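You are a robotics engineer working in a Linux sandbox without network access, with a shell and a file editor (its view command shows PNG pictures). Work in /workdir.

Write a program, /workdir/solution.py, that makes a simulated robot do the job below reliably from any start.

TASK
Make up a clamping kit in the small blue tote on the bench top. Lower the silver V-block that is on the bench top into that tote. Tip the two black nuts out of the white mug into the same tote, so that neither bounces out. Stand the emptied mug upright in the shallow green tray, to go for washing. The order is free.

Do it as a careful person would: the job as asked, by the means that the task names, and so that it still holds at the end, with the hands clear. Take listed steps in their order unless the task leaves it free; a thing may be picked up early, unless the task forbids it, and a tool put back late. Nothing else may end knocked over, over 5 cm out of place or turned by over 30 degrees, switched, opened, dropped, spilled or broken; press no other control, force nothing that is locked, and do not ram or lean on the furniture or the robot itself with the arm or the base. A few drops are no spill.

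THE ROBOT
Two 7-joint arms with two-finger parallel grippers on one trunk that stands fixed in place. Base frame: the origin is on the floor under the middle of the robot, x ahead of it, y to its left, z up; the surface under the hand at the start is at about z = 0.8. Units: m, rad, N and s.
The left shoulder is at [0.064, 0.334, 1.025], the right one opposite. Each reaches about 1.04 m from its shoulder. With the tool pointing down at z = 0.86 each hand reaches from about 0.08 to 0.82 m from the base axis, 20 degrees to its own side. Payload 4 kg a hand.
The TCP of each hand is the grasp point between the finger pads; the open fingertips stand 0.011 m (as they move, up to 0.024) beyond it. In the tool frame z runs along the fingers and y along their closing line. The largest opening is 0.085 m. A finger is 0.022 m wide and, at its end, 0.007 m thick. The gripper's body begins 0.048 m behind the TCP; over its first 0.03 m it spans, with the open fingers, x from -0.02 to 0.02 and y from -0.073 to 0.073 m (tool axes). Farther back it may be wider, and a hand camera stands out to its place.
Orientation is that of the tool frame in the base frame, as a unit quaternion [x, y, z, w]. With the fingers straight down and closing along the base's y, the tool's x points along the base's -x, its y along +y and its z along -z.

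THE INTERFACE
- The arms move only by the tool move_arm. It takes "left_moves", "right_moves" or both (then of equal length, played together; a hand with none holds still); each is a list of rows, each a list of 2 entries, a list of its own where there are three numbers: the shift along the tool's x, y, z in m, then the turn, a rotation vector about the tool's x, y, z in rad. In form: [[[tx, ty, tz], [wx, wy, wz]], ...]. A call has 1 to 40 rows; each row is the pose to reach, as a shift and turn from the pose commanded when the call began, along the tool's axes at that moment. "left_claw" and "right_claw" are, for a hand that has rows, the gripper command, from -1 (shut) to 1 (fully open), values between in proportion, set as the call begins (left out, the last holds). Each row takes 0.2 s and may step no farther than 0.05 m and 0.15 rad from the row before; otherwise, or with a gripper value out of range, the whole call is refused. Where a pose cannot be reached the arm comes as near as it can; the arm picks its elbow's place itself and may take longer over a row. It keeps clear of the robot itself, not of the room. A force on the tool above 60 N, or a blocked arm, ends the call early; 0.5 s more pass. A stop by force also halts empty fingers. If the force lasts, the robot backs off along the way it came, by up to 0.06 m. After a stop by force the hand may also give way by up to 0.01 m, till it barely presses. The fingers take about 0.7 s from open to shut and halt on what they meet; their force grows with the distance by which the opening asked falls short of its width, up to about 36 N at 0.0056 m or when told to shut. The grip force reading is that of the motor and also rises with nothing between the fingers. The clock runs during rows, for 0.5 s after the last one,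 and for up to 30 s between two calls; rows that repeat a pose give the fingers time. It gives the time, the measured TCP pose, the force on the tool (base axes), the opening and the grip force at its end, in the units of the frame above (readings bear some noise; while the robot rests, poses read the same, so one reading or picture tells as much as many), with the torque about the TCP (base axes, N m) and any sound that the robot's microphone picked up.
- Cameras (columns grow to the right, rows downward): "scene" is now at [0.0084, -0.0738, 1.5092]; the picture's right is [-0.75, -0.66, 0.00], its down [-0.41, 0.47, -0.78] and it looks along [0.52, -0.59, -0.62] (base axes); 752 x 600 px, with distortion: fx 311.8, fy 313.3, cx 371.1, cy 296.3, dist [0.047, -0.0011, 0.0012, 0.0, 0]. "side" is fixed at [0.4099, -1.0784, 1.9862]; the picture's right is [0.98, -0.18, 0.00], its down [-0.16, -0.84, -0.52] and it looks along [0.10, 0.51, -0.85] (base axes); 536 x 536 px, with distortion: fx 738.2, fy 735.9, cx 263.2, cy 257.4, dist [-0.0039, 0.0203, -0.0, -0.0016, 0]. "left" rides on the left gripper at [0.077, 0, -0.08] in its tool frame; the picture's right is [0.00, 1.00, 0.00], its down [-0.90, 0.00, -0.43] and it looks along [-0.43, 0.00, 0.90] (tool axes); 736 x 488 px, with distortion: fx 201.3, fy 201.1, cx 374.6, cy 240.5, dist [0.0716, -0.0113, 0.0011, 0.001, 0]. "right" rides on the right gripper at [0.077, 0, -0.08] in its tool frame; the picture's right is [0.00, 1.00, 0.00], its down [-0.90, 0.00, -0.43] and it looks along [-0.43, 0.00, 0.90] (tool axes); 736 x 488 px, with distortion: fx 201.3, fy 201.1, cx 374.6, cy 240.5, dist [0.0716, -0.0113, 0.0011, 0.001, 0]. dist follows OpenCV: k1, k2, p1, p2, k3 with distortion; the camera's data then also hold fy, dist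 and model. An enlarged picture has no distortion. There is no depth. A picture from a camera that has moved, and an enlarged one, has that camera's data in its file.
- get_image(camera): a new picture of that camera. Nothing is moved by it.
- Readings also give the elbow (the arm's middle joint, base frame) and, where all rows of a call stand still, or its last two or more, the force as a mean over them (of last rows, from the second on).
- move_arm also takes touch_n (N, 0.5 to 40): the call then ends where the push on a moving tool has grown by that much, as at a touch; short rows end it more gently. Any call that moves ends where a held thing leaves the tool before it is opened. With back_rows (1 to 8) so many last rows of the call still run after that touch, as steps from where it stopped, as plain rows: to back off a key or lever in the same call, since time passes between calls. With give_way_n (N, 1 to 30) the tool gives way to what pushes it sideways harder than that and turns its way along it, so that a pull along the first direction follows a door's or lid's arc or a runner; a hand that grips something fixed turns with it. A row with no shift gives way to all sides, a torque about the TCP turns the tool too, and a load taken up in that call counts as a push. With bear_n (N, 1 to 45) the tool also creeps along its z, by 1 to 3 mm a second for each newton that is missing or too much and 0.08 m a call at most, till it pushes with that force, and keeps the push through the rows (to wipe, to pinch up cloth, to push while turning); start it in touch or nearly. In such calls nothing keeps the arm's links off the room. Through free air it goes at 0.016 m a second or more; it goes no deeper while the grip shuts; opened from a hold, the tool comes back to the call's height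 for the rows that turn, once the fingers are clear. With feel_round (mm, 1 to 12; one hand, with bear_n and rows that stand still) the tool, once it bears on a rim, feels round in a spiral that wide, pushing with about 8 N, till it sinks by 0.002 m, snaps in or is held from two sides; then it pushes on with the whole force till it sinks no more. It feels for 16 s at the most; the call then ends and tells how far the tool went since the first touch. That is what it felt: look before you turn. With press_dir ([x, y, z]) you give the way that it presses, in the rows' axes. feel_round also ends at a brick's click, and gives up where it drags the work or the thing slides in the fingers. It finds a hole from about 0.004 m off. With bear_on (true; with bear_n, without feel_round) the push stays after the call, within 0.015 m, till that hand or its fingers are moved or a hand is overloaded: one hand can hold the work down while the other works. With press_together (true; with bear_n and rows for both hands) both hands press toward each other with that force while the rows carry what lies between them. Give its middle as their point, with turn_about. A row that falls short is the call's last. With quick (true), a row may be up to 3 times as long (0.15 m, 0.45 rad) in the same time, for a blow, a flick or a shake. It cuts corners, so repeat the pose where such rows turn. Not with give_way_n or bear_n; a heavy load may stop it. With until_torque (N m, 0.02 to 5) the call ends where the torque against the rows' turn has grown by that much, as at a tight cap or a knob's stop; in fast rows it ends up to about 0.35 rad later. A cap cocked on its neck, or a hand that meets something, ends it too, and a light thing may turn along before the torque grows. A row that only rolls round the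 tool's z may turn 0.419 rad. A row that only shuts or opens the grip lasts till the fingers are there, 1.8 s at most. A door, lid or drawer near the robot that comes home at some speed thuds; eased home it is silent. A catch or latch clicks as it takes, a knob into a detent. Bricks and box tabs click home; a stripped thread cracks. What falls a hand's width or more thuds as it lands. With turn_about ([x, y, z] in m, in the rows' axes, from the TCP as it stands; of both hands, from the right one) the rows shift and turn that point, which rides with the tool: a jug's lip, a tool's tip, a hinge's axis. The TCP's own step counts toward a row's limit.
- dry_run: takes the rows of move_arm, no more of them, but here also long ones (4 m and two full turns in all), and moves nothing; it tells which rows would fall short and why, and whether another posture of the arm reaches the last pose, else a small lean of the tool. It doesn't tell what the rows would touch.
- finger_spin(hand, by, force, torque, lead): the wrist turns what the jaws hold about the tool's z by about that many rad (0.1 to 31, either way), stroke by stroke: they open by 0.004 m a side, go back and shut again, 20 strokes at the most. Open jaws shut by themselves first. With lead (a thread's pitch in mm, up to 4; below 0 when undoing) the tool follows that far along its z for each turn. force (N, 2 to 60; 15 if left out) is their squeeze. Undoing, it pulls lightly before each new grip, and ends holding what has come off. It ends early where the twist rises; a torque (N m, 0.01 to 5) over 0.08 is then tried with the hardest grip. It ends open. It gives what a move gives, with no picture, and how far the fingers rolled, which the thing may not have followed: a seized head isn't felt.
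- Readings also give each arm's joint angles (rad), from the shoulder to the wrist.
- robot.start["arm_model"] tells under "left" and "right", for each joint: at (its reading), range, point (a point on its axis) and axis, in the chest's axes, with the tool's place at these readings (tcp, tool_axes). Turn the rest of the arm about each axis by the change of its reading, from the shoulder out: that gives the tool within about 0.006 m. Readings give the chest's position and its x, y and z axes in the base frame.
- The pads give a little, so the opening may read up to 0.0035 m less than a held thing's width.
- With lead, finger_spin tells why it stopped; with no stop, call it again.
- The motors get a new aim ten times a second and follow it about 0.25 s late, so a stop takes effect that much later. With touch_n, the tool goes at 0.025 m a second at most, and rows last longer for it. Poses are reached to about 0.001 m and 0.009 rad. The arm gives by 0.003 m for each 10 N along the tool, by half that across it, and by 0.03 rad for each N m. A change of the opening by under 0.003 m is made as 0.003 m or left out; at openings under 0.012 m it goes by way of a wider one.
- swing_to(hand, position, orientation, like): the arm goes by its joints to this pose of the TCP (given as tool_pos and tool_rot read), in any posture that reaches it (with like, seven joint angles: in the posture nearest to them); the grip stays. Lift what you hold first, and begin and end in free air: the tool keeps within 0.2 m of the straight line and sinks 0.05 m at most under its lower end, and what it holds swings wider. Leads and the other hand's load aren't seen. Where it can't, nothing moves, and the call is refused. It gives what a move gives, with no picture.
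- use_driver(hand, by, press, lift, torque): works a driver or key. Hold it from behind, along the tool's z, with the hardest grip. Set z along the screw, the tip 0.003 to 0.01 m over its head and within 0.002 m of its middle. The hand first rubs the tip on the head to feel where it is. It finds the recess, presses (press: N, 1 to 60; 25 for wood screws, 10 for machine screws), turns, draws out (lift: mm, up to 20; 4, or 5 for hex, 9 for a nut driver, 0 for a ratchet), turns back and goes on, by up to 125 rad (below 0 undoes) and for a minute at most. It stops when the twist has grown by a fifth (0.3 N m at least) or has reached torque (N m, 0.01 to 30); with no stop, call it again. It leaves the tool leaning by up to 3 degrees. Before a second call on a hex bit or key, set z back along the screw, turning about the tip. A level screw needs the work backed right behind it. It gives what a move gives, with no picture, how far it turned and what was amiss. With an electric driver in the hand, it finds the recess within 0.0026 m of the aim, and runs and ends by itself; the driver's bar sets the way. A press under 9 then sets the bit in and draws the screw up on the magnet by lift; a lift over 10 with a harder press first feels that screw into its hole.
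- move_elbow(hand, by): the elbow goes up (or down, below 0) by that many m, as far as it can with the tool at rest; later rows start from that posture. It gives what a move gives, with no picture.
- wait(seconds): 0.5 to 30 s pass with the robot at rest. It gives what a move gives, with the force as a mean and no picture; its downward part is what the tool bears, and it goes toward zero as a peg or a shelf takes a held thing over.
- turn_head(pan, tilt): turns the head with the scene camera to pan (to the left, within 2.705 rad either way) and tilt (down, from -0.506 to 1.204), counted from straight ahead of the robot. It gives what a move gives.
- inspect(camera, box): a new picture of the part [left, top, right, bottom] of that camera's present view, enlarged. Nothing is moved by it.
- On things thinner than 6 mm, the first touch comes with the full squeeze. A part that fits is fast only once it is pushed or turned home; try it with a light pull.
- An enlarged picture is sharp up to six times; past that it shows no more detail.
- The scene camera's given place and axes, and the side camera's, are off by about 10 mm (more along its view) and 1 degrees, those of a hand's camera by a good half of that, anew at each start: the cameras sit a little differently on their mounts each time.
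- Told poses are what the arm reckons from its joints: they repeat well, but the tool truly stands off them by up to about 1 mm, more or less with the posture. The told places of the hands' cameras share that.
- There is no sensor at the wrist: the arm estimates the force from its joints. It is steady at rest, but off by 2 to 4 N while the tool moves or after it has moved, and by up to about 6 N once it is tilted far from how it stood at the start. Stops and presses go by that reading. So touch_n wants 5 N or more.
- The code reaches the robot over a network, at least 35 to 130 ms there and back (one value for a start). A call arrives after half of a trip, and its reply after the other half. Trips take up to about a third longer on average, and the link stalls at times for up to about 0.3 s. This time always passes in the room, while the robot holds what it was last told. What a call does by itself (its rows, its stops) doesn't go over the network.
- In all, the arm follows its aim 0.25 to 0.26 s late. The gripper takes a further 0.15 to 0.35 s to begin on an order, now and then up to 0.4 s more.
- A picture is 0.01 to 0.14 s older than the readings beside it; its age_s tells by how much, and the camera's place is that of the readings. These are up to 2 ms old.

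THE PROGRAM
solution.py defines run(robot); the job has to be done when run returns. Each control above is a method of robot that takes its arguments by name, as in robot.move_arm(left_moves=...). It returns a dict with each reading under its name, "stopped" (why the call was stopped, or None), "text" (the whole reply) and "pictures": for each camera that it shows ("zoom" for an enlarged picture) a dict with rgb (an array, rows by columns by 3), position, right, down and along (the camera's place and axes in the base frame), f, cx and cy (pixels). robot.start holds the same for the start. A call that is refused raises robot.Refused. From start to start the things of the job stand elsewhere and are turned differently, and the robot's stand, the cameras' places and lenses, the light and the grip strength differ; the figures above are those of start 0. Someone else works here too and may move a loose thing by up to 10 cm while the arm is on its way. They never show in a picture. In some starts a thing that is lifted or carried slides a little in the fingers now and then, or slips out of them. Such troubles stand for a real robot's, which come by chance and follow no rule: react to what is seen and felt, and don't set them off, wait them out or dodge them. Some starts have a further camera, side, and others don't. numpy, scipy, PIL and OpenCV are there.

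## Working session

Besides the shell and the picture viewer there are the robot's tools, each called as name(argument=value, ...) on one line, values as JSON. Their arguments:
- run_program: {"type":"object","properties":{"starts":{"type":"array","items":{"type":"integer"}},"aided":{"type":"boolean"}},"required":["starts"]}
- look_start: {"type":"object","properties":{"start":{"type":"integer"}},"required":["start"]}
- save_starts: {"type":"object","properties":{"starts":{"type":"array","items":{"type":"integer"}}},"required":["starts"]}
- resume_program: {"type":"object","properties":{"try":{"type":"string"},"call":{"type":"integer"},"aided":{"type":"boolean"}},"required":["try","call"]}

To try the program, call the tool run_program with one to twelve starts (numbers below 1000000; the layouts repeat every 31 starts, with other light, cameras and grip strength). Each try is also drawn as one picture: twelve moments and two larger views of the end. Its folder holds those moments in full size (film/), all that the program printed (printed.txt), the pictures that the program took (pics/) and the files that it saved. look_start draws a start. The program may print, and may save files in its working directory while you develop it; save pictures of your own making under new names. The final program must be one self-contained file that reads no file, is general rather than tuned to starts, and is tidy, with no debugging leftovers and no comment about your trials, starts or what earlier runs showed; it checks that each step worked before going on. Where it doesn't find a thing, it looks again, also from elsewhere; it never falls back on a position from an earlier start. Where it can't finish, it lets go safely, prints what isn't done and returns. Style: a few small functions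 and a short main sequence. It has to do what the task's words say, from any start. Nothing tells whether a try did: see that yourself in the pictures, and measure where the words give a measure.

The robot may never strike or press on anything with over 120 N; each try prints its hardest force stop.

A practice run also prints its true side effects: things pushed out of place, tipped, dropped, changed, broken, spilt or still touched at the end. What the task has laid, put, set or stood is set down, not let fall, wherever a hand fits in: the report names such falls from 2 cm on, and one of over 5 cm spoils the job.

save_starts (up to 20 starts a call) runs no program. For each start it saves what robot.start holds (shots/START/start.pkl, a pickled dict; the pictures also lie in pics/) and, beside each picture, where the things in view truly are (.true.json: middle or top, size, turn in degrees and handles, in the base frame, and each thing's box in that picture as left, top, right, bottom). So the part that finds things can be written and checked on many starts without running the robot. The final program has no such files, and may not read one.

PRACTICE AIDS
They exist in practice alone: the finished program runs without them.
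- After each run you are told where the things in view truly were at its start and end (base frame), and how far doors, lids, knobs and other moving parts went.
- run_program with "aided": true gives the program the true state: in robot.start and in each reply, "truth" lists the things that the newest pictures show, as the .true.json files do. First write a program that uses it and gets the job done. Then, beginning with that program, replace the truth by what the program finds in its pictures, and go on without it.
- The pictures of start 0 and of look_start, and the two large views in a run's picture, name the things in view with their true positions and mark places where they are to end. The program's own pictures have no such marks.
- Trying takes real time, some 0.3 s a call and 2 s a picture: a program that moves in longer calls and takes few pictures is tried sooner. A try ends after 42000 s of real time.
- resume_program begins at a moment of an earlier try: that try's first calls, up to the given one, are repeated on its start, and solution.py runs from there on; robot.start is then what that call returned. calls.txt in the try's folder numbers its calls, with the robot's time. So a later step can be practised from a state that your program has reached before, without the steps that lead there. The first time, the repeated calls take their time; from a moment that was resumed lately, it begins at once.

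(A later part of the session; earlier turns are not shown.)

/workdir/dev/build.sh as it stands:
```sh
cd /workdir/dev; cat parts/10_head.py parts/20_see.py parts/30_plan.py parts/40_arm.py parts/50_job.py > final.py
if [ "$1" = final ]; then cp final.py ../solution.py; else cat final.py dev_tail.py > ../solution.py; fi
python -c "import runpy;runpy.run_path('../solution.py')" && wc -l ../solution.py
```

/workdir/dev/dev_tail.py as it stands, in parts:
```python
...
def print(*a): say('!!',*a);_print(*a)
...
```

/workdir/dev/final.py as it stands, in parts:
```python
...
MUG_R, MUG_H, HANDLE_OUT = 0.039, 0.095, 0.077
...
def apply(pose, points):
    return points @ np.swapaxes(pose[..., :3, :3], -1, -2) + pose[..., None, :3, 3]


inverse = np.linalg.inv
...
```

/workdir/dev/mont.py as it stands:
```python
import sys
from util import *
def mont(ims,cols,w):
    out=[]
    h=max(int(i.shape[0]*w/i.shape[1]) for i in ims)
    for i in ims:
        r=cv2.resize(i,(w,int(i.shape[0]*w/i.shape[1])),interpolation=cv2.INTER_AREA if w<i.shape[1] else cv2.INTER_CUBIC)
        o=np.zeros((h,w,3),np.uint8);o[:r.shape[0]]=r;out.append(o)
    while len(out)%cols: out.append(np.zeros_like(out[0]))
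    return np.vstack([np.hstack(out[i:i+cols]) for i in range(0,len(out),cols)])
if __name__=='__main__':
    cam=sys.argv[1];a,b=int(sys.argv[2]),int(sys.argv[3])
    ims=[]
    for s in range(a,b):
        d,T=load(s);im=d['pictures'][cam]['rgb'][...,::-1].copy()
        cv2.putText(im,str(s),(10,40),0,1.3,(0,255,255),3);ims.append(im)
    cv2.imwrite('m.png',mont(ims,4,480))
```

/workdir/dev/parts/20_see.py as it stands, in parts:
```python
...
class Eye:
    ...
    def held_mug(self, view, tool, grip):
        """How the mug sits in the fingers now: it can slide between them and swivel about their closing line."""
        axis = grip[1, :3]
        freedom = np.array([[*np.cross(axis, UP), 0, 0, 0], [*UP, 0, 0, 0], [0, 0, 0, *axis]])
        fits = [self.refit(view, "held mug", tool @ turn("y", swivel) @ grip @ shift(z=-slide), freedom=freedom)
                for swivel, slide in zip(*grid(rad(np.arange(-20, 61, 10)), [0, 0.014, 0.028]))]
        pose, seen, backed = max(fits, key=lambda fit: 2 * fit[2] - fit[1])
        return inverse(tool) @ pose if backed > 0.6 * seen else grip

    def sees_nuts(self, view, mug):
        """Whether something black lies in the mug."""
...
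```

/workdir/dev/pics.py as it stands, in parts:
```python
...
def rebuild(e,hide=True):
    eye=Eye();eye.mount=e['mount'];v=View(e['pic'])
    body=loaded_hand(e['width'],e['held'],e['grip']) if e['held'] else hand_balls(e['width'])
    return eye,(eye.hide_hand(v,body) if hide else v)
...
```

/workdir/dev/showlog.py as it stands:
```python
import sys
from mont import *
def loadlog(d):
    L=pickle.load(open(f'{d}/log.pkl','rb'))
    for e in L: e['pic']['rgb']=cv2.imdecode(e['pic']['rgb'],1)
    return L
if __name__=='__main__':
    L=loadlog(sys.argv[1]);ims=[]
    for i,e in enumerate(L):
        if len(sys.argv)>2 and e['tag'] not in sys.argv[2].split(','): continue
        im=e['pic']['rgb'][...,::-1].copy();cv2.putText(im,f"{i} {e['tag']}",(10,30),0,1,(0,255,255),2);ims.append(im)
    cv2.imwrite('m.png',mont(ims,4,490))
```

```bash
cd /workdir/runs; head -90 020_start71/out.txt
```

```text
> survey  t 17 cpu 0
  survey tote[0.3,-0.1,0.1] tray[-0.5,-0.0,-0.1] mug[-0.1,-1.1,2.0] wall(0.940,-0.660,0) block[-319.0,322.0,-17.0] mount [ 0.4  4.9 15.4  0.4  0.6  5.7]
> locate block t 46 cpu 6
  #7 NO block[-319.0,322.0,-17.0] 0.25/1.00 0.31/1.00 0.41/1.00 0.28/1.00 
  #8 NO block[-319.0,322.0,-17.0] 0.22/1.00 0.38/1.00 0.34/1.00 0.31/1.00 
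  #9 NO block[-319.0,322.0,-17.0] 0.19/1.00 0.28/1.00 0.34/1.00 0.28/1.00 
  #15 ok block[0.3,-0.0,0.2] 0.78/1.00 0.78/1.00 
> pick block t 87 cpu 9
  #17 ok block[-0.0,0.1,0.3] 0.84/1.00 0.84/1.00 
  #18 ok block[0.2,0.3,0.4] 0.88/1.00 0.88/1.00 
  #19 ok block[0.2,0.2,0.3] 0.84/1.00 0.84/1.00 
  end az11 lean49 roll0   gap 70
  width 0.05 force 26.8
> set_down tote t 108 cpu 12
    . 8 (right hand): the held thing left the tool; the commanded  ['heard: thud'] w 0.0088 F [2.9, 2.8, 2.4] z 0.967
!! stow_block: the block slipped out of the fingers
> recover  t 111 cpu 13
> locate block t 114 cpu 13
   ~~ block moved by [-318.  100.] tilt 90
  #20 ok block[-0.8,-1.4,-3.6] 0.09/1.00 0.34/1.00 0.25/1.00 0.88/1.00 
> pick block t 116 cpu 13
  #22 ok block[1.1,1.1,0.1] 0.31/1.00 0.31/1.00 0.78/1.00 0.78/1.00 
  #23 NO block[1.1,1.1,0.1] 0.28/1.00 0.28/1.00 0.72/1.00 0.47/1.00 
  #24 NO block[1.1,1.1,0.1] 0.34/1.00 0.38/1.00 0.50/1.00 0.47/1.00 
  end az-139 lean6 roll-0   gap 19
  width 0.0396 force 26.7
> set_down tote t 138 cpu 15
  #25 ok tote[-0.1,-0.2,0.2] 0.58/0.60 0.58/0.60 
  #26 ok tote[-0.5,-0.1,0.1] 0.62/0.62 0.62/0.62 
    . 2 (right hand): the force on the tool changed by as much as  [] w 0.0396 F [1.9, 2.6, -3.0] z 0.844
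  end az6 lean5 roll-0 touch foot 0.8111 gap 18
> locate block t 158 cpu 17
  #27 ok block[-0.0,1.2,0.5] 0.31/1.00 0.28/1.00 0.97/1.00 0.97/1.00 
> locate mug t 159 cpu 17
  #29 ok mug[0.0,-1.2,-2.0] 0.94/1.00 0.94/1.00 nuts
> pick mug t 161 cpu 17
  #31 ok mug[-0.2,-1.3,-2.0] 0.92/1.00 0.89/1.00 nuts
  #32 ok mug[-0.2,-1.5,-2.0] 0.94/1.00 0.94/1.00 nuts
  #33 ok mug[-0.3,-0.7,-2.0] 0.94/1.00 0.94/1.00 nuts
  end az-74 lean69 roll-0   gap 31
  width 0.0779 force 27.2
    . 10 (right hand): the held thing left the tool; the commanded ['heard: thud'] w 0.0563 F [2.0, 1.3, -0.2] z 0.974
!! empty_and_stand_mug: the mug slipped out of the fingers
> recover  t 184 cpu 20
> locate mug t 187 cpu 20
   ~~ mug moved by [80. 95.] tilt 89
  #34 NO mug[-80.8,-95.4,-86.0] 0.00/1.00 0.33/1.00 nuts
  #35 NO mug[-80.8,-95.4,-86.0] 0.00/1.00 0.25/0.72 nuts
  #36 NO mug[-80.8,-95.4,-86.0] 0.00/1.00 0.36/0.92 nuts
  #42 NO mug[-16.1,4.0,6.0] 0.14/1.00 0.50/1.00 nuts
  #43 NO mug[-20.1,4.0,6.0] 0.19/1.00 0.50/1.00 nuts
  #44 NO mug[-10.1,-10.0,6.0] 0.19/1.00 0.50/1.00 nuts
  #45 NO mug[-16.1,4.0,6.0] 0.14/1.00 0.50/1.00 nuts
  #46 NO mug[27.9,-32.0,6.0] 0.06/1.00 0.28/1.00 nuts
  #47 NO mug[-28.1,-28.0,6.0] 0.03/1.00 0.33/1.00 nuts
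!! empty_and_stand_mug: the mug is nowhere to be seen
> recover  t 228 cpu 22
> locate mug t 229 cpu 22
  #48 NO mug[-80.8,-95.4,-86.0] 0.00/1.00 0.39/1.00 nuts
  #49 NO mug[-80.8,-95.4,-86.0] 0.00/1.00 0.22/0.72 nuts
  #50 NO mug[-80.8,-95.4,-86.0] 0.00/1.00 0.36/0.92 nuts
  #56 NO mug[-18.1,4.0,6.0] 0.03/1.00 0.42/1.00 nuts
  #57 NO mug[-20.1,4.0,6.0] 0.19/1.00 0.47/1.00 nuts
  #58 NO mug[-12.1,-12.0,6.0] 0.25/1.00 0.47/1.00 nuts
  #59 NO mug[-18.1,4.0,6.0] 0.11/1.00 0.44/1.00 nuts
  #60 NO mug[23.9,-32.0,6.0] 0.06/1.00 0.31/1.00 nuts
  #61 NO mug[-28.1,-28.0,6.0] 0.06/1.00 0.33/1.00 nuts
!! empty_and_stand_mug: the mug is nowhere to be seen
> recover  t 267 cpu 24
> locate mug t 268 cpu 24
  #62 NO mug[-80.8,-95.4,-86.0] 0.00/1.00 0.31/1.00 nuts
  #63 NO mug[-80.8,-95.4,-86.0] 0.00/1.00 0.31/0.67 nuts
  #64 NO mug[-80.8,-95.4,-86.0] 0.00/1.00 0.36/0.92 nuts
  #70 NO mug[-16.1,4.0,6.0] 0.17/1.00 0.42/1.00 nuts
  #71 NO mug[-20.1,4.0,6.0] 0.17/1.00 0.50/1.00 nuts
  #72 NO mug[-10.1,-10.0,6.0] 0.22/1.00 0.50/1.00 nuts
  #73 NO mug[-16.1,4.0,6.0] 0.14/1.00 0.44/1.00 nuts
  #74 NO mug[25.9,-32.0,6.0] 0.08/1.00 0.28/1.00 nuts
  #75 NO mug[-28.1,-28.0,6.0] 0.06/1.00 0.44/1.00 nuts
!! empty_and_stand_mug: the mug is nowhere to be seen
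> recover  t 306 cpu 27
> locate mug t 307 cpu 27
  #76 NO mug[-80.8,-95.4,-86.0] 0.00/1.00 0.39/1.00 nuts
  #77 NO mug[-80.8,-95.4,-86.0] 0.00/1.00 0.28/0.78 nuts
  #78 NO mug[-80.8,-95.4,-86.0] 0.00/1.00 0.36/0.92 nuts
  #84 NO mug[-16.1,4.0,6.0] 0.17/1.00 0.42/1.00 nuts
  #85 NO mug[-20.1,4.0,6.0] 0.19/1.00 0.44/1.00 nuts
  #86 NO mug[-10.1,-10.0,6.0] 0.22/1.00 0.50/1.00 nuts
  #87 NO mug[-16.1,4.0,6.0] 0.14/1.00 0.44/1.00 nuts
  #88 NO mug[23.9,-32.0,6.0] 0.03/1.00 0.25/1.00 nuts
```

```bash
cd /workdir/dev; cat pics.py; python pics.py 020_start71:33,34,35,42 020_start70:21,24 ; ls ../runs/020_start71 ; grep -n "" ../runs/020_start71/calls.txt | sed -n '118,140p' | cut -c1-200
```

```text
"""python pics.py RUN:idx,idx ... -> m.png with the world's outlines drawn"""
import sys
from showlog import *
exec(open('final.py').read())
def rebuild(e,hide=True):
    eye=Eye();eye.mount=e['mount'];v=View(e['pic'])
    body=loaded_hand(e['width'],e['held'],e['grip']) if e['held'] else hand_balls(e['width'])
    return eye,(eye.hide_hand(v,body) if hide else v)
def draw(eye,v,w):
    im=v.lens['rgb'].copy();h=np.isnan(v.colours[...,0]);im[h]=im[h]//4*3;im[h,0]+=30
    for k,p in w.items():
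        if k=='wall': continue
        seen,found,rays=eye.trace(v,k,p,SHAPES[k].cell+.001)
        c=apply(eye.relative(v,p),SHAPES[k].outline[:,:3])
        for q,z,s,f in zip(pixels(v.lens,c),c[:,2],seen,found):
            if abs(q).max()<2000 and z>0: cv2.circle(im,tuple(int(t) for t in q*8),14,(255,255,0) if f else (255,0,0) if s else (0,255,255),-1,cv2.LINE_AA,3)
    return im[...,::-1].copy()
if __name__=='__main__':
    ims=[]
    for a in sys.argv[1:]:
        d,idx=a.split(':');L=loadlog('../runs/'+d)
        for i in eval('['+idx+']'):
            e=L[i];im=draw(*rebuild(e),e['world']);cv2.putText(im,f"{d[4:]} #{i} {e['tag']}",(10,24),0,.8,(0,255,255),2);ims.append(im)
    cv2.imwrite('m.png',mont(ims,3,640))
calls.txt
film
film.png
log.pkl
out.txt
pics
printed.txt
solution.py
118:118 174.4 s move_arm
119:119 174.5 s get_image
120:120 176.0 s move_arm
121:121 177.4 s move_arm
122:122 179.0 s move_arm
123:123 183.7 s move_arm
124:124 186.2 s move_arm
125:125 187.0 s move_arm
126:126 187.1 s dry_run
127:127 190.7 s move_arm
128:128 190.8 s inspect
129:129 191.1 s dry_run
130:130 193.9 s move_arm
131:131 194.0 s inspect
132:132 194.2 s dry_run
133:133 198.8 s move_arm
134:134 199.0 s inspect
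135:135 199.2 s dry_run
136:136 202.2 s move_arm
137:137 202.3 s get_image
138:138 202.5 s dry_run
139:139 204.7 s move_arm
140:140 204.8 s get_image
```

View /workdir/runs/020_start71/film.png

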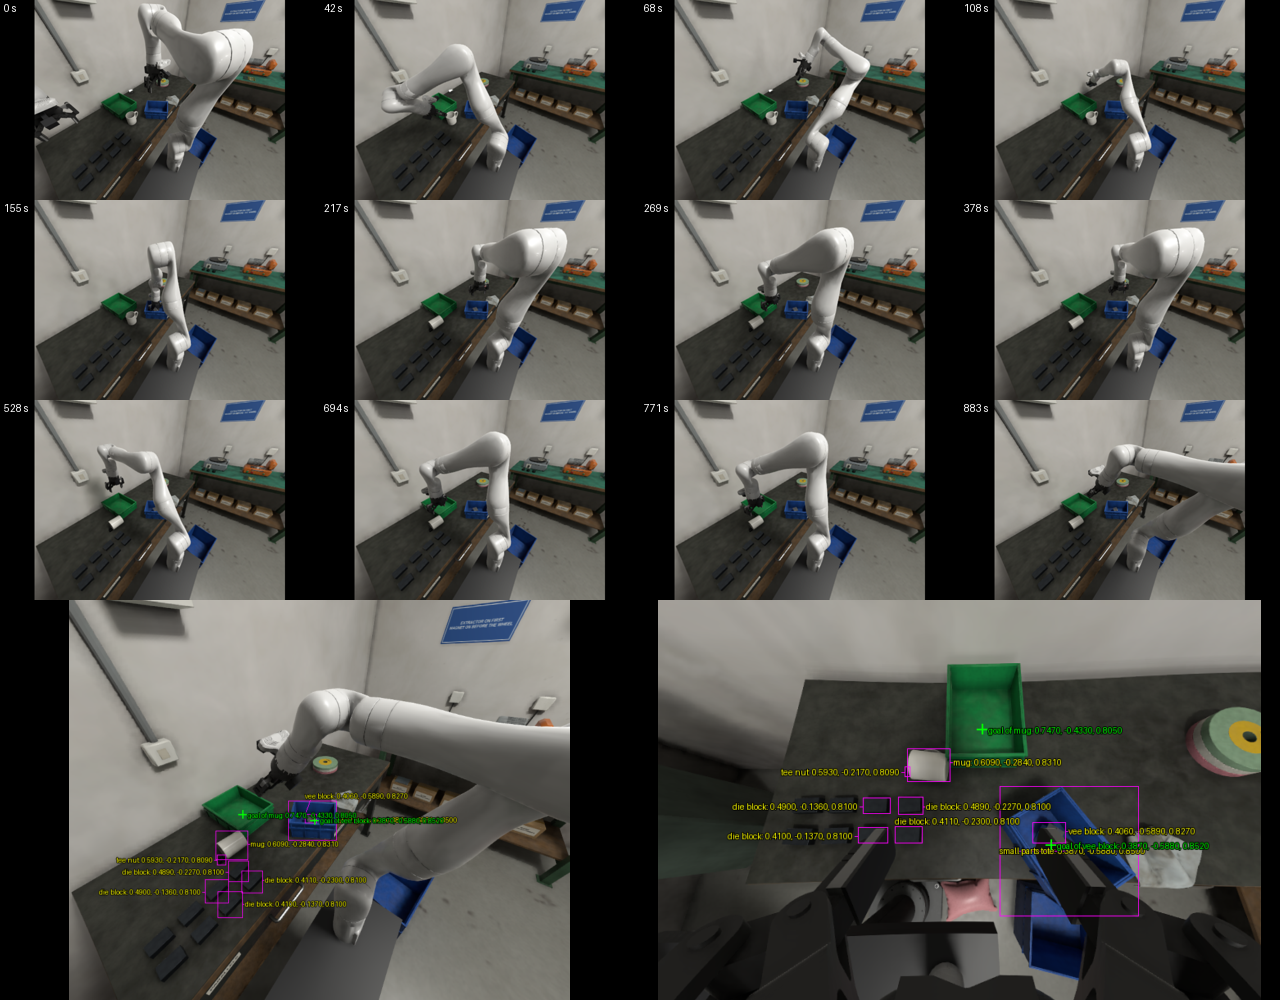

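View /workdir/dev/m.png

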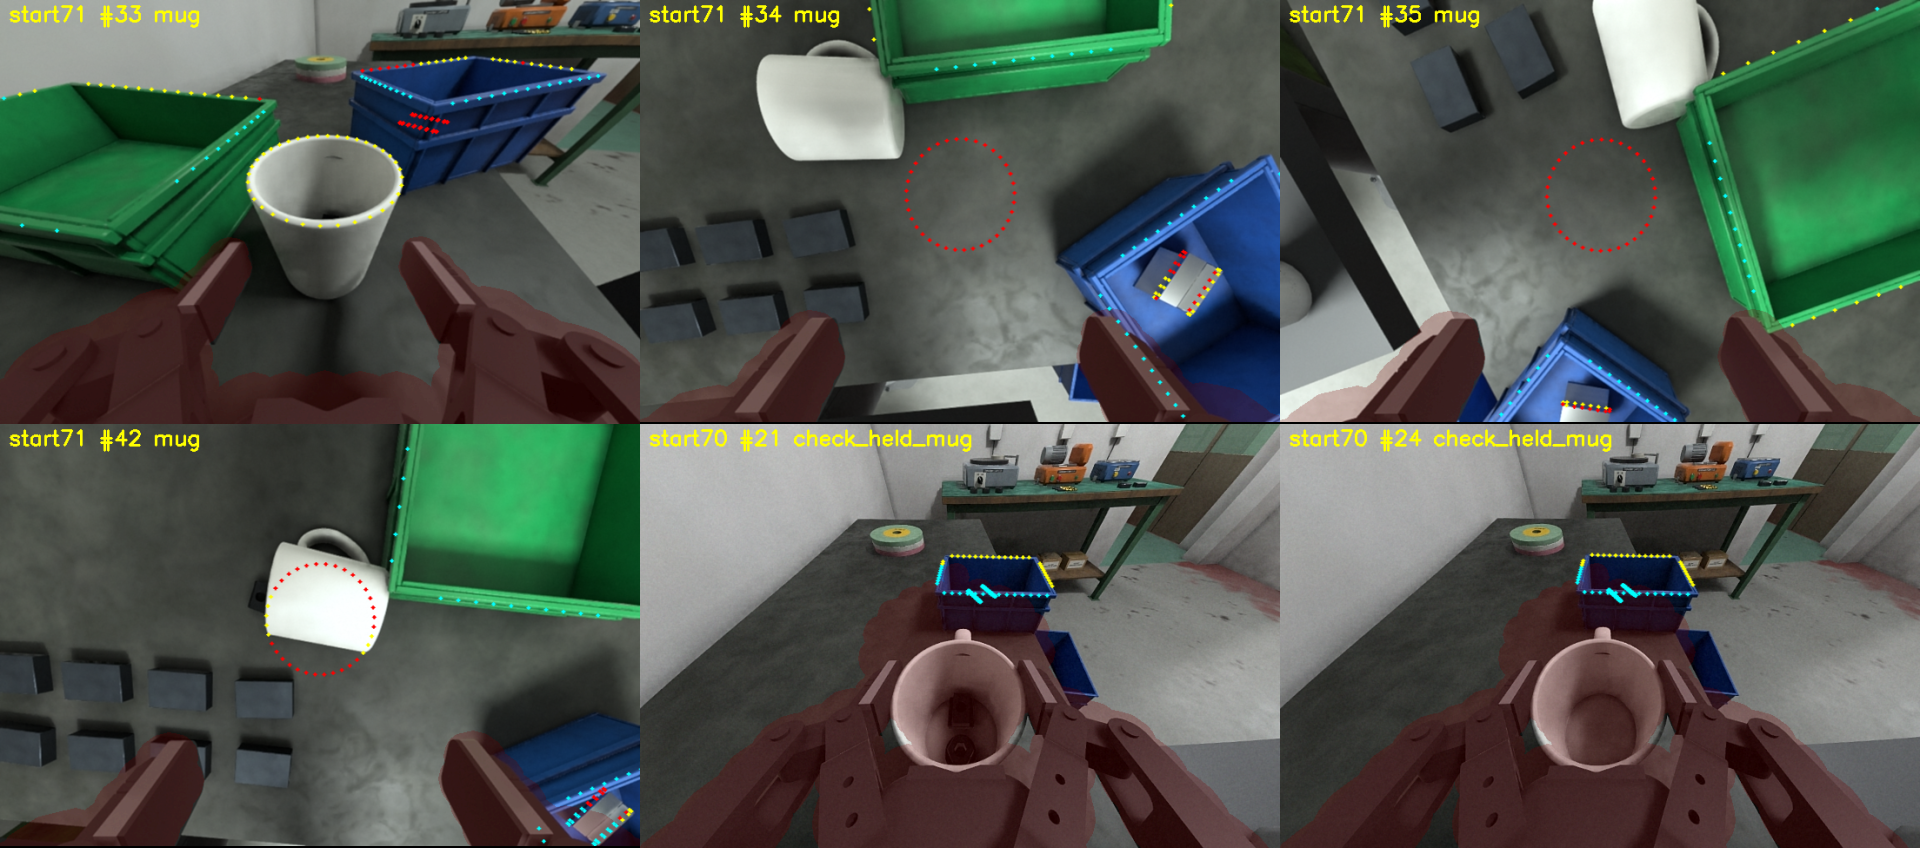

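```bash
cd /workdir/runs; diff 018_start62/solution.py 020_start69/solution.py && echo same; for d in 016_* 018_* 020_*; do echo "$d: $(grep -A12 '> pick mug' $d/out.txt | grep -E 'end az|width|held tilt|left the tool' | head -3 | cut -c1-60 | tr -s ' ' | tr '\n' '|') $(grep 'held tilt' $d/out.txt | awk '{print $6}' | tr '\n' ' ')"; done
```

```text
same
016_start20:  end az-9 lean69 roll-0 gap 71| width 0.0763 force 43.4| #25 held tilt 0 depth 44 nuts 0 [ 1. 0. -1.]| 44 43 43 
016_start23:  end az-114 lean42 roll0 gap 11| width 0.0787 force 41.5| #19 held tilt 0 depth 27 nuts 0 [ 1. -3. 2.]| 27 20 20 
016_start37:  end az-69 lean69 roll0 gap 83| width 0.0781 force 21.9| #19 held tilt 0 depth 45 nuts 0 [-1. -1. -1.]| 45 44 44 
018_start62:  end az-74 lean69 roll-0 gap 83| width 0.078 force 43.0| #21 held tilt 1 depth 46 nuts 0 [-1. -2. -1.]| 46 43 41 
018_start63:  end az-71 lean69 roll0 gap 25| width 0.0781 force 33.0| #21 held tilt 0 depth 45 nuts 0 [-0. -2. -1.]| 45 44 45 
018_start64:  end az-86 lean62 roll-0 gap 1| width 0.0776 force 30.2| #36 held tilt 0 depth 31 nuts 0 [-1. -2. -0.]| 31 32 32 
018_start65:  end az-75 lean69 roll0 gap 41| width 0.0772 force 35.6| #21 held tilt 0 depth 45 nuts 0 [-1. -2. -0.]| 45 44 44 
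018_start66:  end az-72 lean69 roll0 gap 63| width 0.0781 force 42.4| #27 held tilt 0 depth 46 nuts 0 [-0. -0. 0.]| 46 46 46 
018_start67:  end az-94 lean69 roll0 gap 32| width 0.078 force 21.9| #21 held tilt 1 depth 43 nuts 0 [-1. -3. -2.]| 43 44 44 
020_start69:  end az-71 lean69 roll1 gap 38| width 0.0781 force 26.4| . 9 (right hand): the held thing left the tool; the comm| 42 38 39 
020_start70:  end az-74 lean69 roll0 gap 15| width 0.0772 force 32.6| #21 held tilt 0 depth 45 empty 0 [ 1. -9. 46.]| 45 -1 -2 
020_start71:  end az-74 lean69 roll-0 gap 31| width 0.0779 force 27.2| . 10 (right hand): the held thing left the tool; the com| 
020_start72:  end az-93 lean69 roll-0 gap 19| width 0.078 force 36.6| #31 held tilt 1 depth 45 nuts 0 [-1. -2. -1.]| 45 45 45 
020_start73:  end az-94 lean69 roll-0 gap 30| width 0.0781 force 25.8| #22 held tilt 1 depth 45 nuts 0 [-0. -2. 0.]| 45 45 45 
020_start74:  end az-94 lean68 roll0 gap 12| width 0.0784 force 44.5| #31 held tilt 3 depth 36 nuts 0 [-2. -4. 0.]| 36 36 36 
020_start75:  end az-94 lean69 roll-0 gap 24| width 0.0781 force 41.6| #26 held tilt 1 depth 43 nuts 2 [-3. -1. -1.]| 43 40 36 
020_start76:  end az-74 lean69 roll-0 gap 55| width 0.0772 force 28.8| #21 held tilt 1 depth 4 nuts 0 [ 2. -3. -2.]| 4 1 2 
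```

```bash
cd /workdir/dev; cat g2.py; python g2.py '020_*' 2>&1 | cut -c1-200 | head -40; cat smoke.py
```

```text
from pics import *
import glob
np.set_printoptions(precision=0,suppress=True)
for d in sorted(sum([glob.glob('../runs/'+a) for a in sys.argv[1:]],[])):
    o=d[8:]
    for i,e in enumerate(loadlog(d)):
        if e['held']=='block':
            t=[t for t in e['truth'] if t['name']=='vee block']
            if t:
                p=e['pose']@e['grip'];c=apply(p,np.array([[0,0,.02]]))[0]
                o+=f" | #{i} lean {np.degrees(np.arccos(-e['grip'][2,2])):.0f} w{e['width']*1e3:.0f} off {((t[0]['centre']-c)@e['pose'][:3,:3])*1e3} tilt {t[0]['tilt']}/{np.degrees(np.arccos(p[2,2].clip(-1,1))):.0f}"
    print(o)
020_start69 | #12 lean 20 w50 off [-2. -0.  1.] tilt 10/11 | #13 lean 20 w50 off [-2. -0.  2.] tilt 9/11
020_start70 | #12 lean 6 w44 off [-1.  0.  5.] tilt 1/0 | #13 lean 6 w44 off [-0.  0.  4.] tilt 1/0
020_start71 | #25 lean 6 w40 off [2. 1. 4.] tilt 89/0 | #26 lean 6 w40 off [2. 0. 4.] tilt 89/0
020_start72 | #22 lean 0 w50 off [0. 1. 0.] tilt 0/0 | #23 lean 0 w50 off [-0.  1. -0.] tilt 0/0
020_start73 | #13 lean 27 w50 off [-1.  1. -1.] tilt 14/14 | #14 lean 27 w50 off [-1.  0. -0.] tilt 15/15
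020_start74 | #22 lean 0 w50 off [-1. -1. -0.] tilt 0/0 | #23 lean 0 w50 off [-1. -1.  0.] tilt 0/0
020_start75 | #17 lean 0 w44 off [-0.  1.  1.] tilt 0/0 | #18 lean 0 w44 off [-0.  1. -0.] tilt 0/0
020_start76 | #12 lean 29 w44 off [1. 0. 0.] tilt 17/17 | #13 lean 29 w44 off [ 0. -0. -0.] tilt 18/18
"""Replay: ideal arm, pictures taken from a logged run (nearest pose). python smoke.py RUN SHOT"""
import sys,os
from showlog import *
L=loadlog('../runs/'+sys.argv[1]);d=load(int(sys.argv[2]))[0]
exec(open('../solution.py').read())
class Fake:
    class Refused(Exception): pass
    def __init__(s):
        s.start=d;s.r=dict(d);s.arm=Arm.__new__(Arm);s.arm.robot=s;a=s.arm;a.reading=s.r;s.i=0
        m,c=d['arm_model']['right'],np.array(d['chest position']);a.points,a.axes=m['point']+c,unit(np.array(m['axis']));a.zero=np.array(m['at']);a.tool=shift(*m['tcp']+c);a.tool[:3,:3]=np.transpose(m['tool_axes'])
        s.r.update(stopped=None,text='')
    def put(s,p): s.r['right_tool_pos']=p[:3,3].tolist();s.r['right_tool_rot']=Rotation.from_matrix(p[:3,:3]).as_quat().tolist()
    def swing_to(s,hand,position,orientation,like):
        if hand=='right': s.put(HOME);s.r['right_joint angles']=[-0.073,-0.316,0.19,1.859,-0.091,1.0,0.29];s.move_arm([[[0,0,0],[0,0,0]]]*3)
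        return dict(s.r)
    def dry_run(s,right_moves): assert len(right_moves)<=40;return dict(text='')
    def move_arm(s,right_moves,right_claw=None,touch_n=None):
        assert len(right_moves)<=40
        p0=s.arm.pose;q=np.array(s.r['right_joint angles']);s.r['stopped']=None;a=W[0].arm
        for row in right_moves:
            p=p0@from_vector(np.ravel(row))
            for _ in range(2):
                t,pts,ax=s.arm.links(q);J=np.vstack([np.cross(ax,t[:3,3]-pts).T,ax.T]);q=q+J.T@np.linalg.solve(J@J.T+1e-4*np.eye(6),np.r_[p[:3,3]-t[:3,3],to_vector(p@inverse(t))[3:]])
            s.put(p)
            if touch_n==7 and apply(p@a.grip,thing_balls(a.held)[:,:3])[:,2].min()<0.806+(.005 if a.held=='mug' else .002): s.r['stopped']='x'*15+'touch';break
        s.r['right_joint angles']=q
        if right_claw is not None: s.r['right_width']=(right_claw+1)/2*OPEN if right_claw>-1 else 0.05 if s.r['right_width']<.07 else .078
        return dict(s.r)
    def pic(s,zoom):
        p=s.arm.pose;a=W[0].arm
        c=[np.linalg.norm((e['pose']-p)[:3,3])+.3*angle_between(e['pose'],p)+.01*((e['pic']['f']>202)!=zoom)+(e['held']!=a.held)+.002*abs(i-s.i) for i,e in enumerate(L)]
        s.i=int(np.argmin(c));e=L[s.i];return dict(pictures=dict(right=e['pic'],zoom=e['pic']),truth=e['truth'])
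    def get_image(s,camera): return s.pic(False)
    def inspect(s,camera,box): assert 0<=box[0]<box[2]<736 and 0<=box[1]<box[3]<488;return s.pic(True)
os.makedirs('/tmp/smoke',exist_ok=True);os.chdir('/tmp/smoke');run(Fake())
```

```bash
cd /workdir/dev; sed -i 's/\[0, 0.014, 0.028\]))\]/np.arange(5) * 0.014))]/' parts/20_see.py; grep -n "np.arange(5) \* 0.014" parts/20_see.py; sh build.sh
cat > g3.py <<'E'
from pics import *
import glob,time
np.set_printoptions(precision=0,suppress=True)
for d in sorted(sum([glob.glob('../runs/'+a) for a in sys.argv[1:]],[])):
    o=d[8:];L=loadlog(d)
    for i,e in enumerate(L):
        if e['held']=='mug' and e['tag'].startswith('check_held') and (i==0 or L[i-1]['tag']!=e['tag'] or not np.allclose(L[i-1]['pose'],e['pose'])):
            t=[t for t in e['truth'] if t['name']=='mug']
            eye,v=rebuild(e,False);t0=time.process_time();g=eye.held_mug(v,e['pose'],e['grip']);p=e['pose']@g
            if t: o+=f" | #{i} d{1e3*(MUG_H-inverse(g)[2,3]):.0f} {(apply(p,np.array([[.019,0,.0475]]))[0]-t[0]['centre'])*1e3} {t[0]['tilt']}/{np.degrees(np.arccos(p[2,2].clip(-1,1))):.0f} {'N' if eye.sees_nuts(v,p) else 'e'}{' SAME' if g is e['grip'] else ''}"
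    print(o,'%.1fs'%(time.process_time()-t0))
E
python g3.py '020_*' '018_start6[24]' '016_start23'
```

```text
202:                for swivel, slide in zip(*grid(rad(np.arange(-20, 61, 10)), np.arange(5) * 0.014))]
1126 ../solution.py
016_start23 | #19 d27 [ 1. -3.  2.] 0/0 N SAME | #22 d20 [ 4. -2.  2.] 1/0 e 0.9s
018_start62 | #21 d46 [-1. -2. -1.] 0/1 N | #24 d42 [-5. -3. -2.] 1/0 e | #26 d41 [-1. -6. -2.] 41/42 e 0.9s
018_start64 | #36 d31 [-1. -2. -0.] 0/0 N | #39 d32 [ 1. -2. -0.] 1/1 e | #41 d32 [ 2.  1. -1.] 36/36 e SAME 0.8s
020_start69 | #31 d42 [-1. -2. -0.] 0/0 N | #34 d38 [-1. -3.  0.] 8/8 e | #36 d39 [ 1. -2. -1.] 35/38 e 0.8s
020_start70 | #21 d-3 [ 2. -3. -3.] 0/0 N | #24 d-3 [ 1. -2. -3.] 2/1 e | #26 d-2 [-0.  1. -4.] 42/42 e 0.8s
020_start71 2.9s
020_start72 | #31 d45 [-1. -2. -1.] 0/1 N | #34 d45 [-2. -2. -1.] 1/2 e | #36 d45 [ 2. -1. -3.] 43/43 e 0.9s
020_start73 | #22 d45 [-0. -2.  0.] 0/1 N | #25 d45 [-0. -2. -1.] 0/1 e | #27 d45 [ 2.  1. -2.] 44/44 e 0.8s
020_start74 | #31 d36 [-2. -4.  0.] 0/3 N | #34 d36 [-2. -2.  1.] 2/2 e | #36 d36 [ 3. -2. -2.] 41/40 e 0.9s
020_start75 | #26 d43 [-3. -1. -1.] 2/1 N | #29 d40 [-4. -1. -1.] 1/1 e | #31 d36 [ 1. -4. -2.] 41/40 e 0.8s
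020_start76 | #21 d4 [ 2. -3. -2.] 0/1 N | #24 d1 [ 1. -4. -2.] 3/2 e | #26 d2 [ 1. -0. -4.] 41/41 e 0.8s
```

```bash
cd /workdir/dev; tail -32 ../runs/019_start64/solution.py; cat showlog.py; python - <<'E'
from showlog import *
L=loadlog('../runs/020_start71')
for t in L[42]['truth']:
    if t['name'] in('mug','tee nut','flange nut','die block'): print(t)
E
```

```text
            trouble = None
            if step(worker):
                return True
        except (Trouble, worker.arm.robot.Refused) as error:
            print(f"{step.__name__}: {error}")
            trouble = error
    return False


def run(robot):
    worker = Worker(robot)
    if not persist(worker, find_things, 3):
        print("Not done: any of the job; the things on the bench were not found.")
        return
    for step, rounds, goal in ((stow_block, 14, "the V-block in the tote"),
                               (empty_and_stand_mug, 18, "the emptied mug upright in the tray"),
                               (see_nuts, 2, "both nuts in the tote, as far as can be seen")):
        if not persist(worker, step, rounds):
            print(f"Not done: {goal}.")
            persist(worker, let_go, 3)
    persist(worker, rest, 2)

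def run(robot):
    def pose(r):
        p=shift(*r["right_tool_pos"]);p[:3,:3]=Rotation.from_quat(r["right_tool_rot"]).as_matrix();return p
    r=robot.start;p0=pose(r)
    for h in (0,.005,.015,.03,.045,.06,.08,.1,.125):
        g=shift(-.5*h,.2*h,h)@p0
        r=robot.move_arm(right_moves=[to_vector(inverse(pose(r))@g).reshape(2,3).tolist()])
        tr=robot.get_image(camera='right')['truth'];tr=tr['things'] if isinstance(tr,dict) else tr
        t=[t for t in tr if t['name']=='vee block'][0]
        print(h,r['clock'],r['right_width'],r['right_finger_force'],r['right_ft_force'],(apply(inverse(pose(r)),np.array([t['centre']]))[0]*1e3).round(),t['tilt'],r['stopped'])
import sys
from mont import *
def loadlog(d):
    L=pickle.load(open(f'{d}/log.pkl','rb'))
    for e in L: e['pic']['rgb']=cv2.imdecode(e['pic']['rgb'],1)
    return L
if __name__=='__main__':
    L=loadlog(sys.argv[1]);ims=[]
    for i,e in enumerate(L):
        if len(sys.argv)>2 and e['tag'] not in sys.argv[2].split(','): continue
        im=e['pic']['rgb'][...,::-1].copy();cv2.putText(im,f"{i} {e['tag']}",(10,30),0,1,(0,255,255),2);ims.append(im)
    cv2.imwrite('m.png',mont(ims,4,490))
{'name': 'mug', 'centre': [0.609, -0.284, 0.831], 'size': [0.116, 0.078, 0.095], 'yaw': -6.0, 'tilt': 89, 'foot_top_z': [0.769, 0.892], 'handles': [[0.658, -0.281, 0.807]]}
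{'name': 'tee nut', 'centre': [0.593, -0.217, 0.809], 'size': [0.028, 0.025, 0.018], 'yaw': 166.0, 'tilt': 0, 'foot_top_z': [0.8, 0.818]}
{'name': 'flange nut', 'centre': [0.595, -0.286, 0.816], 'size': [0.027, 0.027, 0.016], 'yaw': -174.0, 'tilt': 108, 'foot_top_z': [0.796, 0.836]}
{'name': 'die block', 'centre': [0.489, -0.227, 0.81], 'size': [0.06, 0.04, 0.02], 'yaw': -85.0, 'tilt': 0, 'foot_top_z': [0.8, 0.82]}
{'name': 'die block', 'centre': [0.411, -0.23, 0.81], 'size': [0.06, 0.04, 0.02], 'yaw': -91.0, 'tilt': 0, 'foot_top_z': [0.8, 0.82]}
{'name': 'die block', 'centre': [0.49, -0.136, 0.81], 'size': [0.06, 0.04, 0.02], 'yaw': -89.0, 'tilt': 0, 'foot_top_z': [0.8, 0.82]}
{'name': 'die block', 'centre': [0.41, -0.137, 0.81], 'size': [0.06, 0.04, 0.02], 'yaw': -90.0, 'tilt': 0, 'foot_top_z': [0.8, 0.82]}
{'name': 'die block', 'centre': [0.49, -0.048, 0.81], 'size': [0.06, 0.04, 0.02], 'yaw': -88.0, 'tilt': 0, 'foot_top_z': [0.8, 0.82]}
{'name': 'die block', 'centre': [0.41, -0.049, 0.81], 'size': [0.06, 0.04, 0.02], 'yaw': -88.0, 'tilt': 0, 'foot_top_z': [0.8, 0.82]}
{'name': 'die block', 'centre': [0.49, 0.04, 0.81], 'size': [0.06, 0.04, 0.02], 'yaw': -88.0, 'tilt': 0, 'foot_top_z': [0.8, 0.82]}
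{'name': 'die block', 'centre': [0.41, 0.041, 0.81], 'size': [0.06, 0.04, 0.02], 'yaw': -93.0, 'tilt': 0, 'foot_top_z': [0.8, 0.82]}
```

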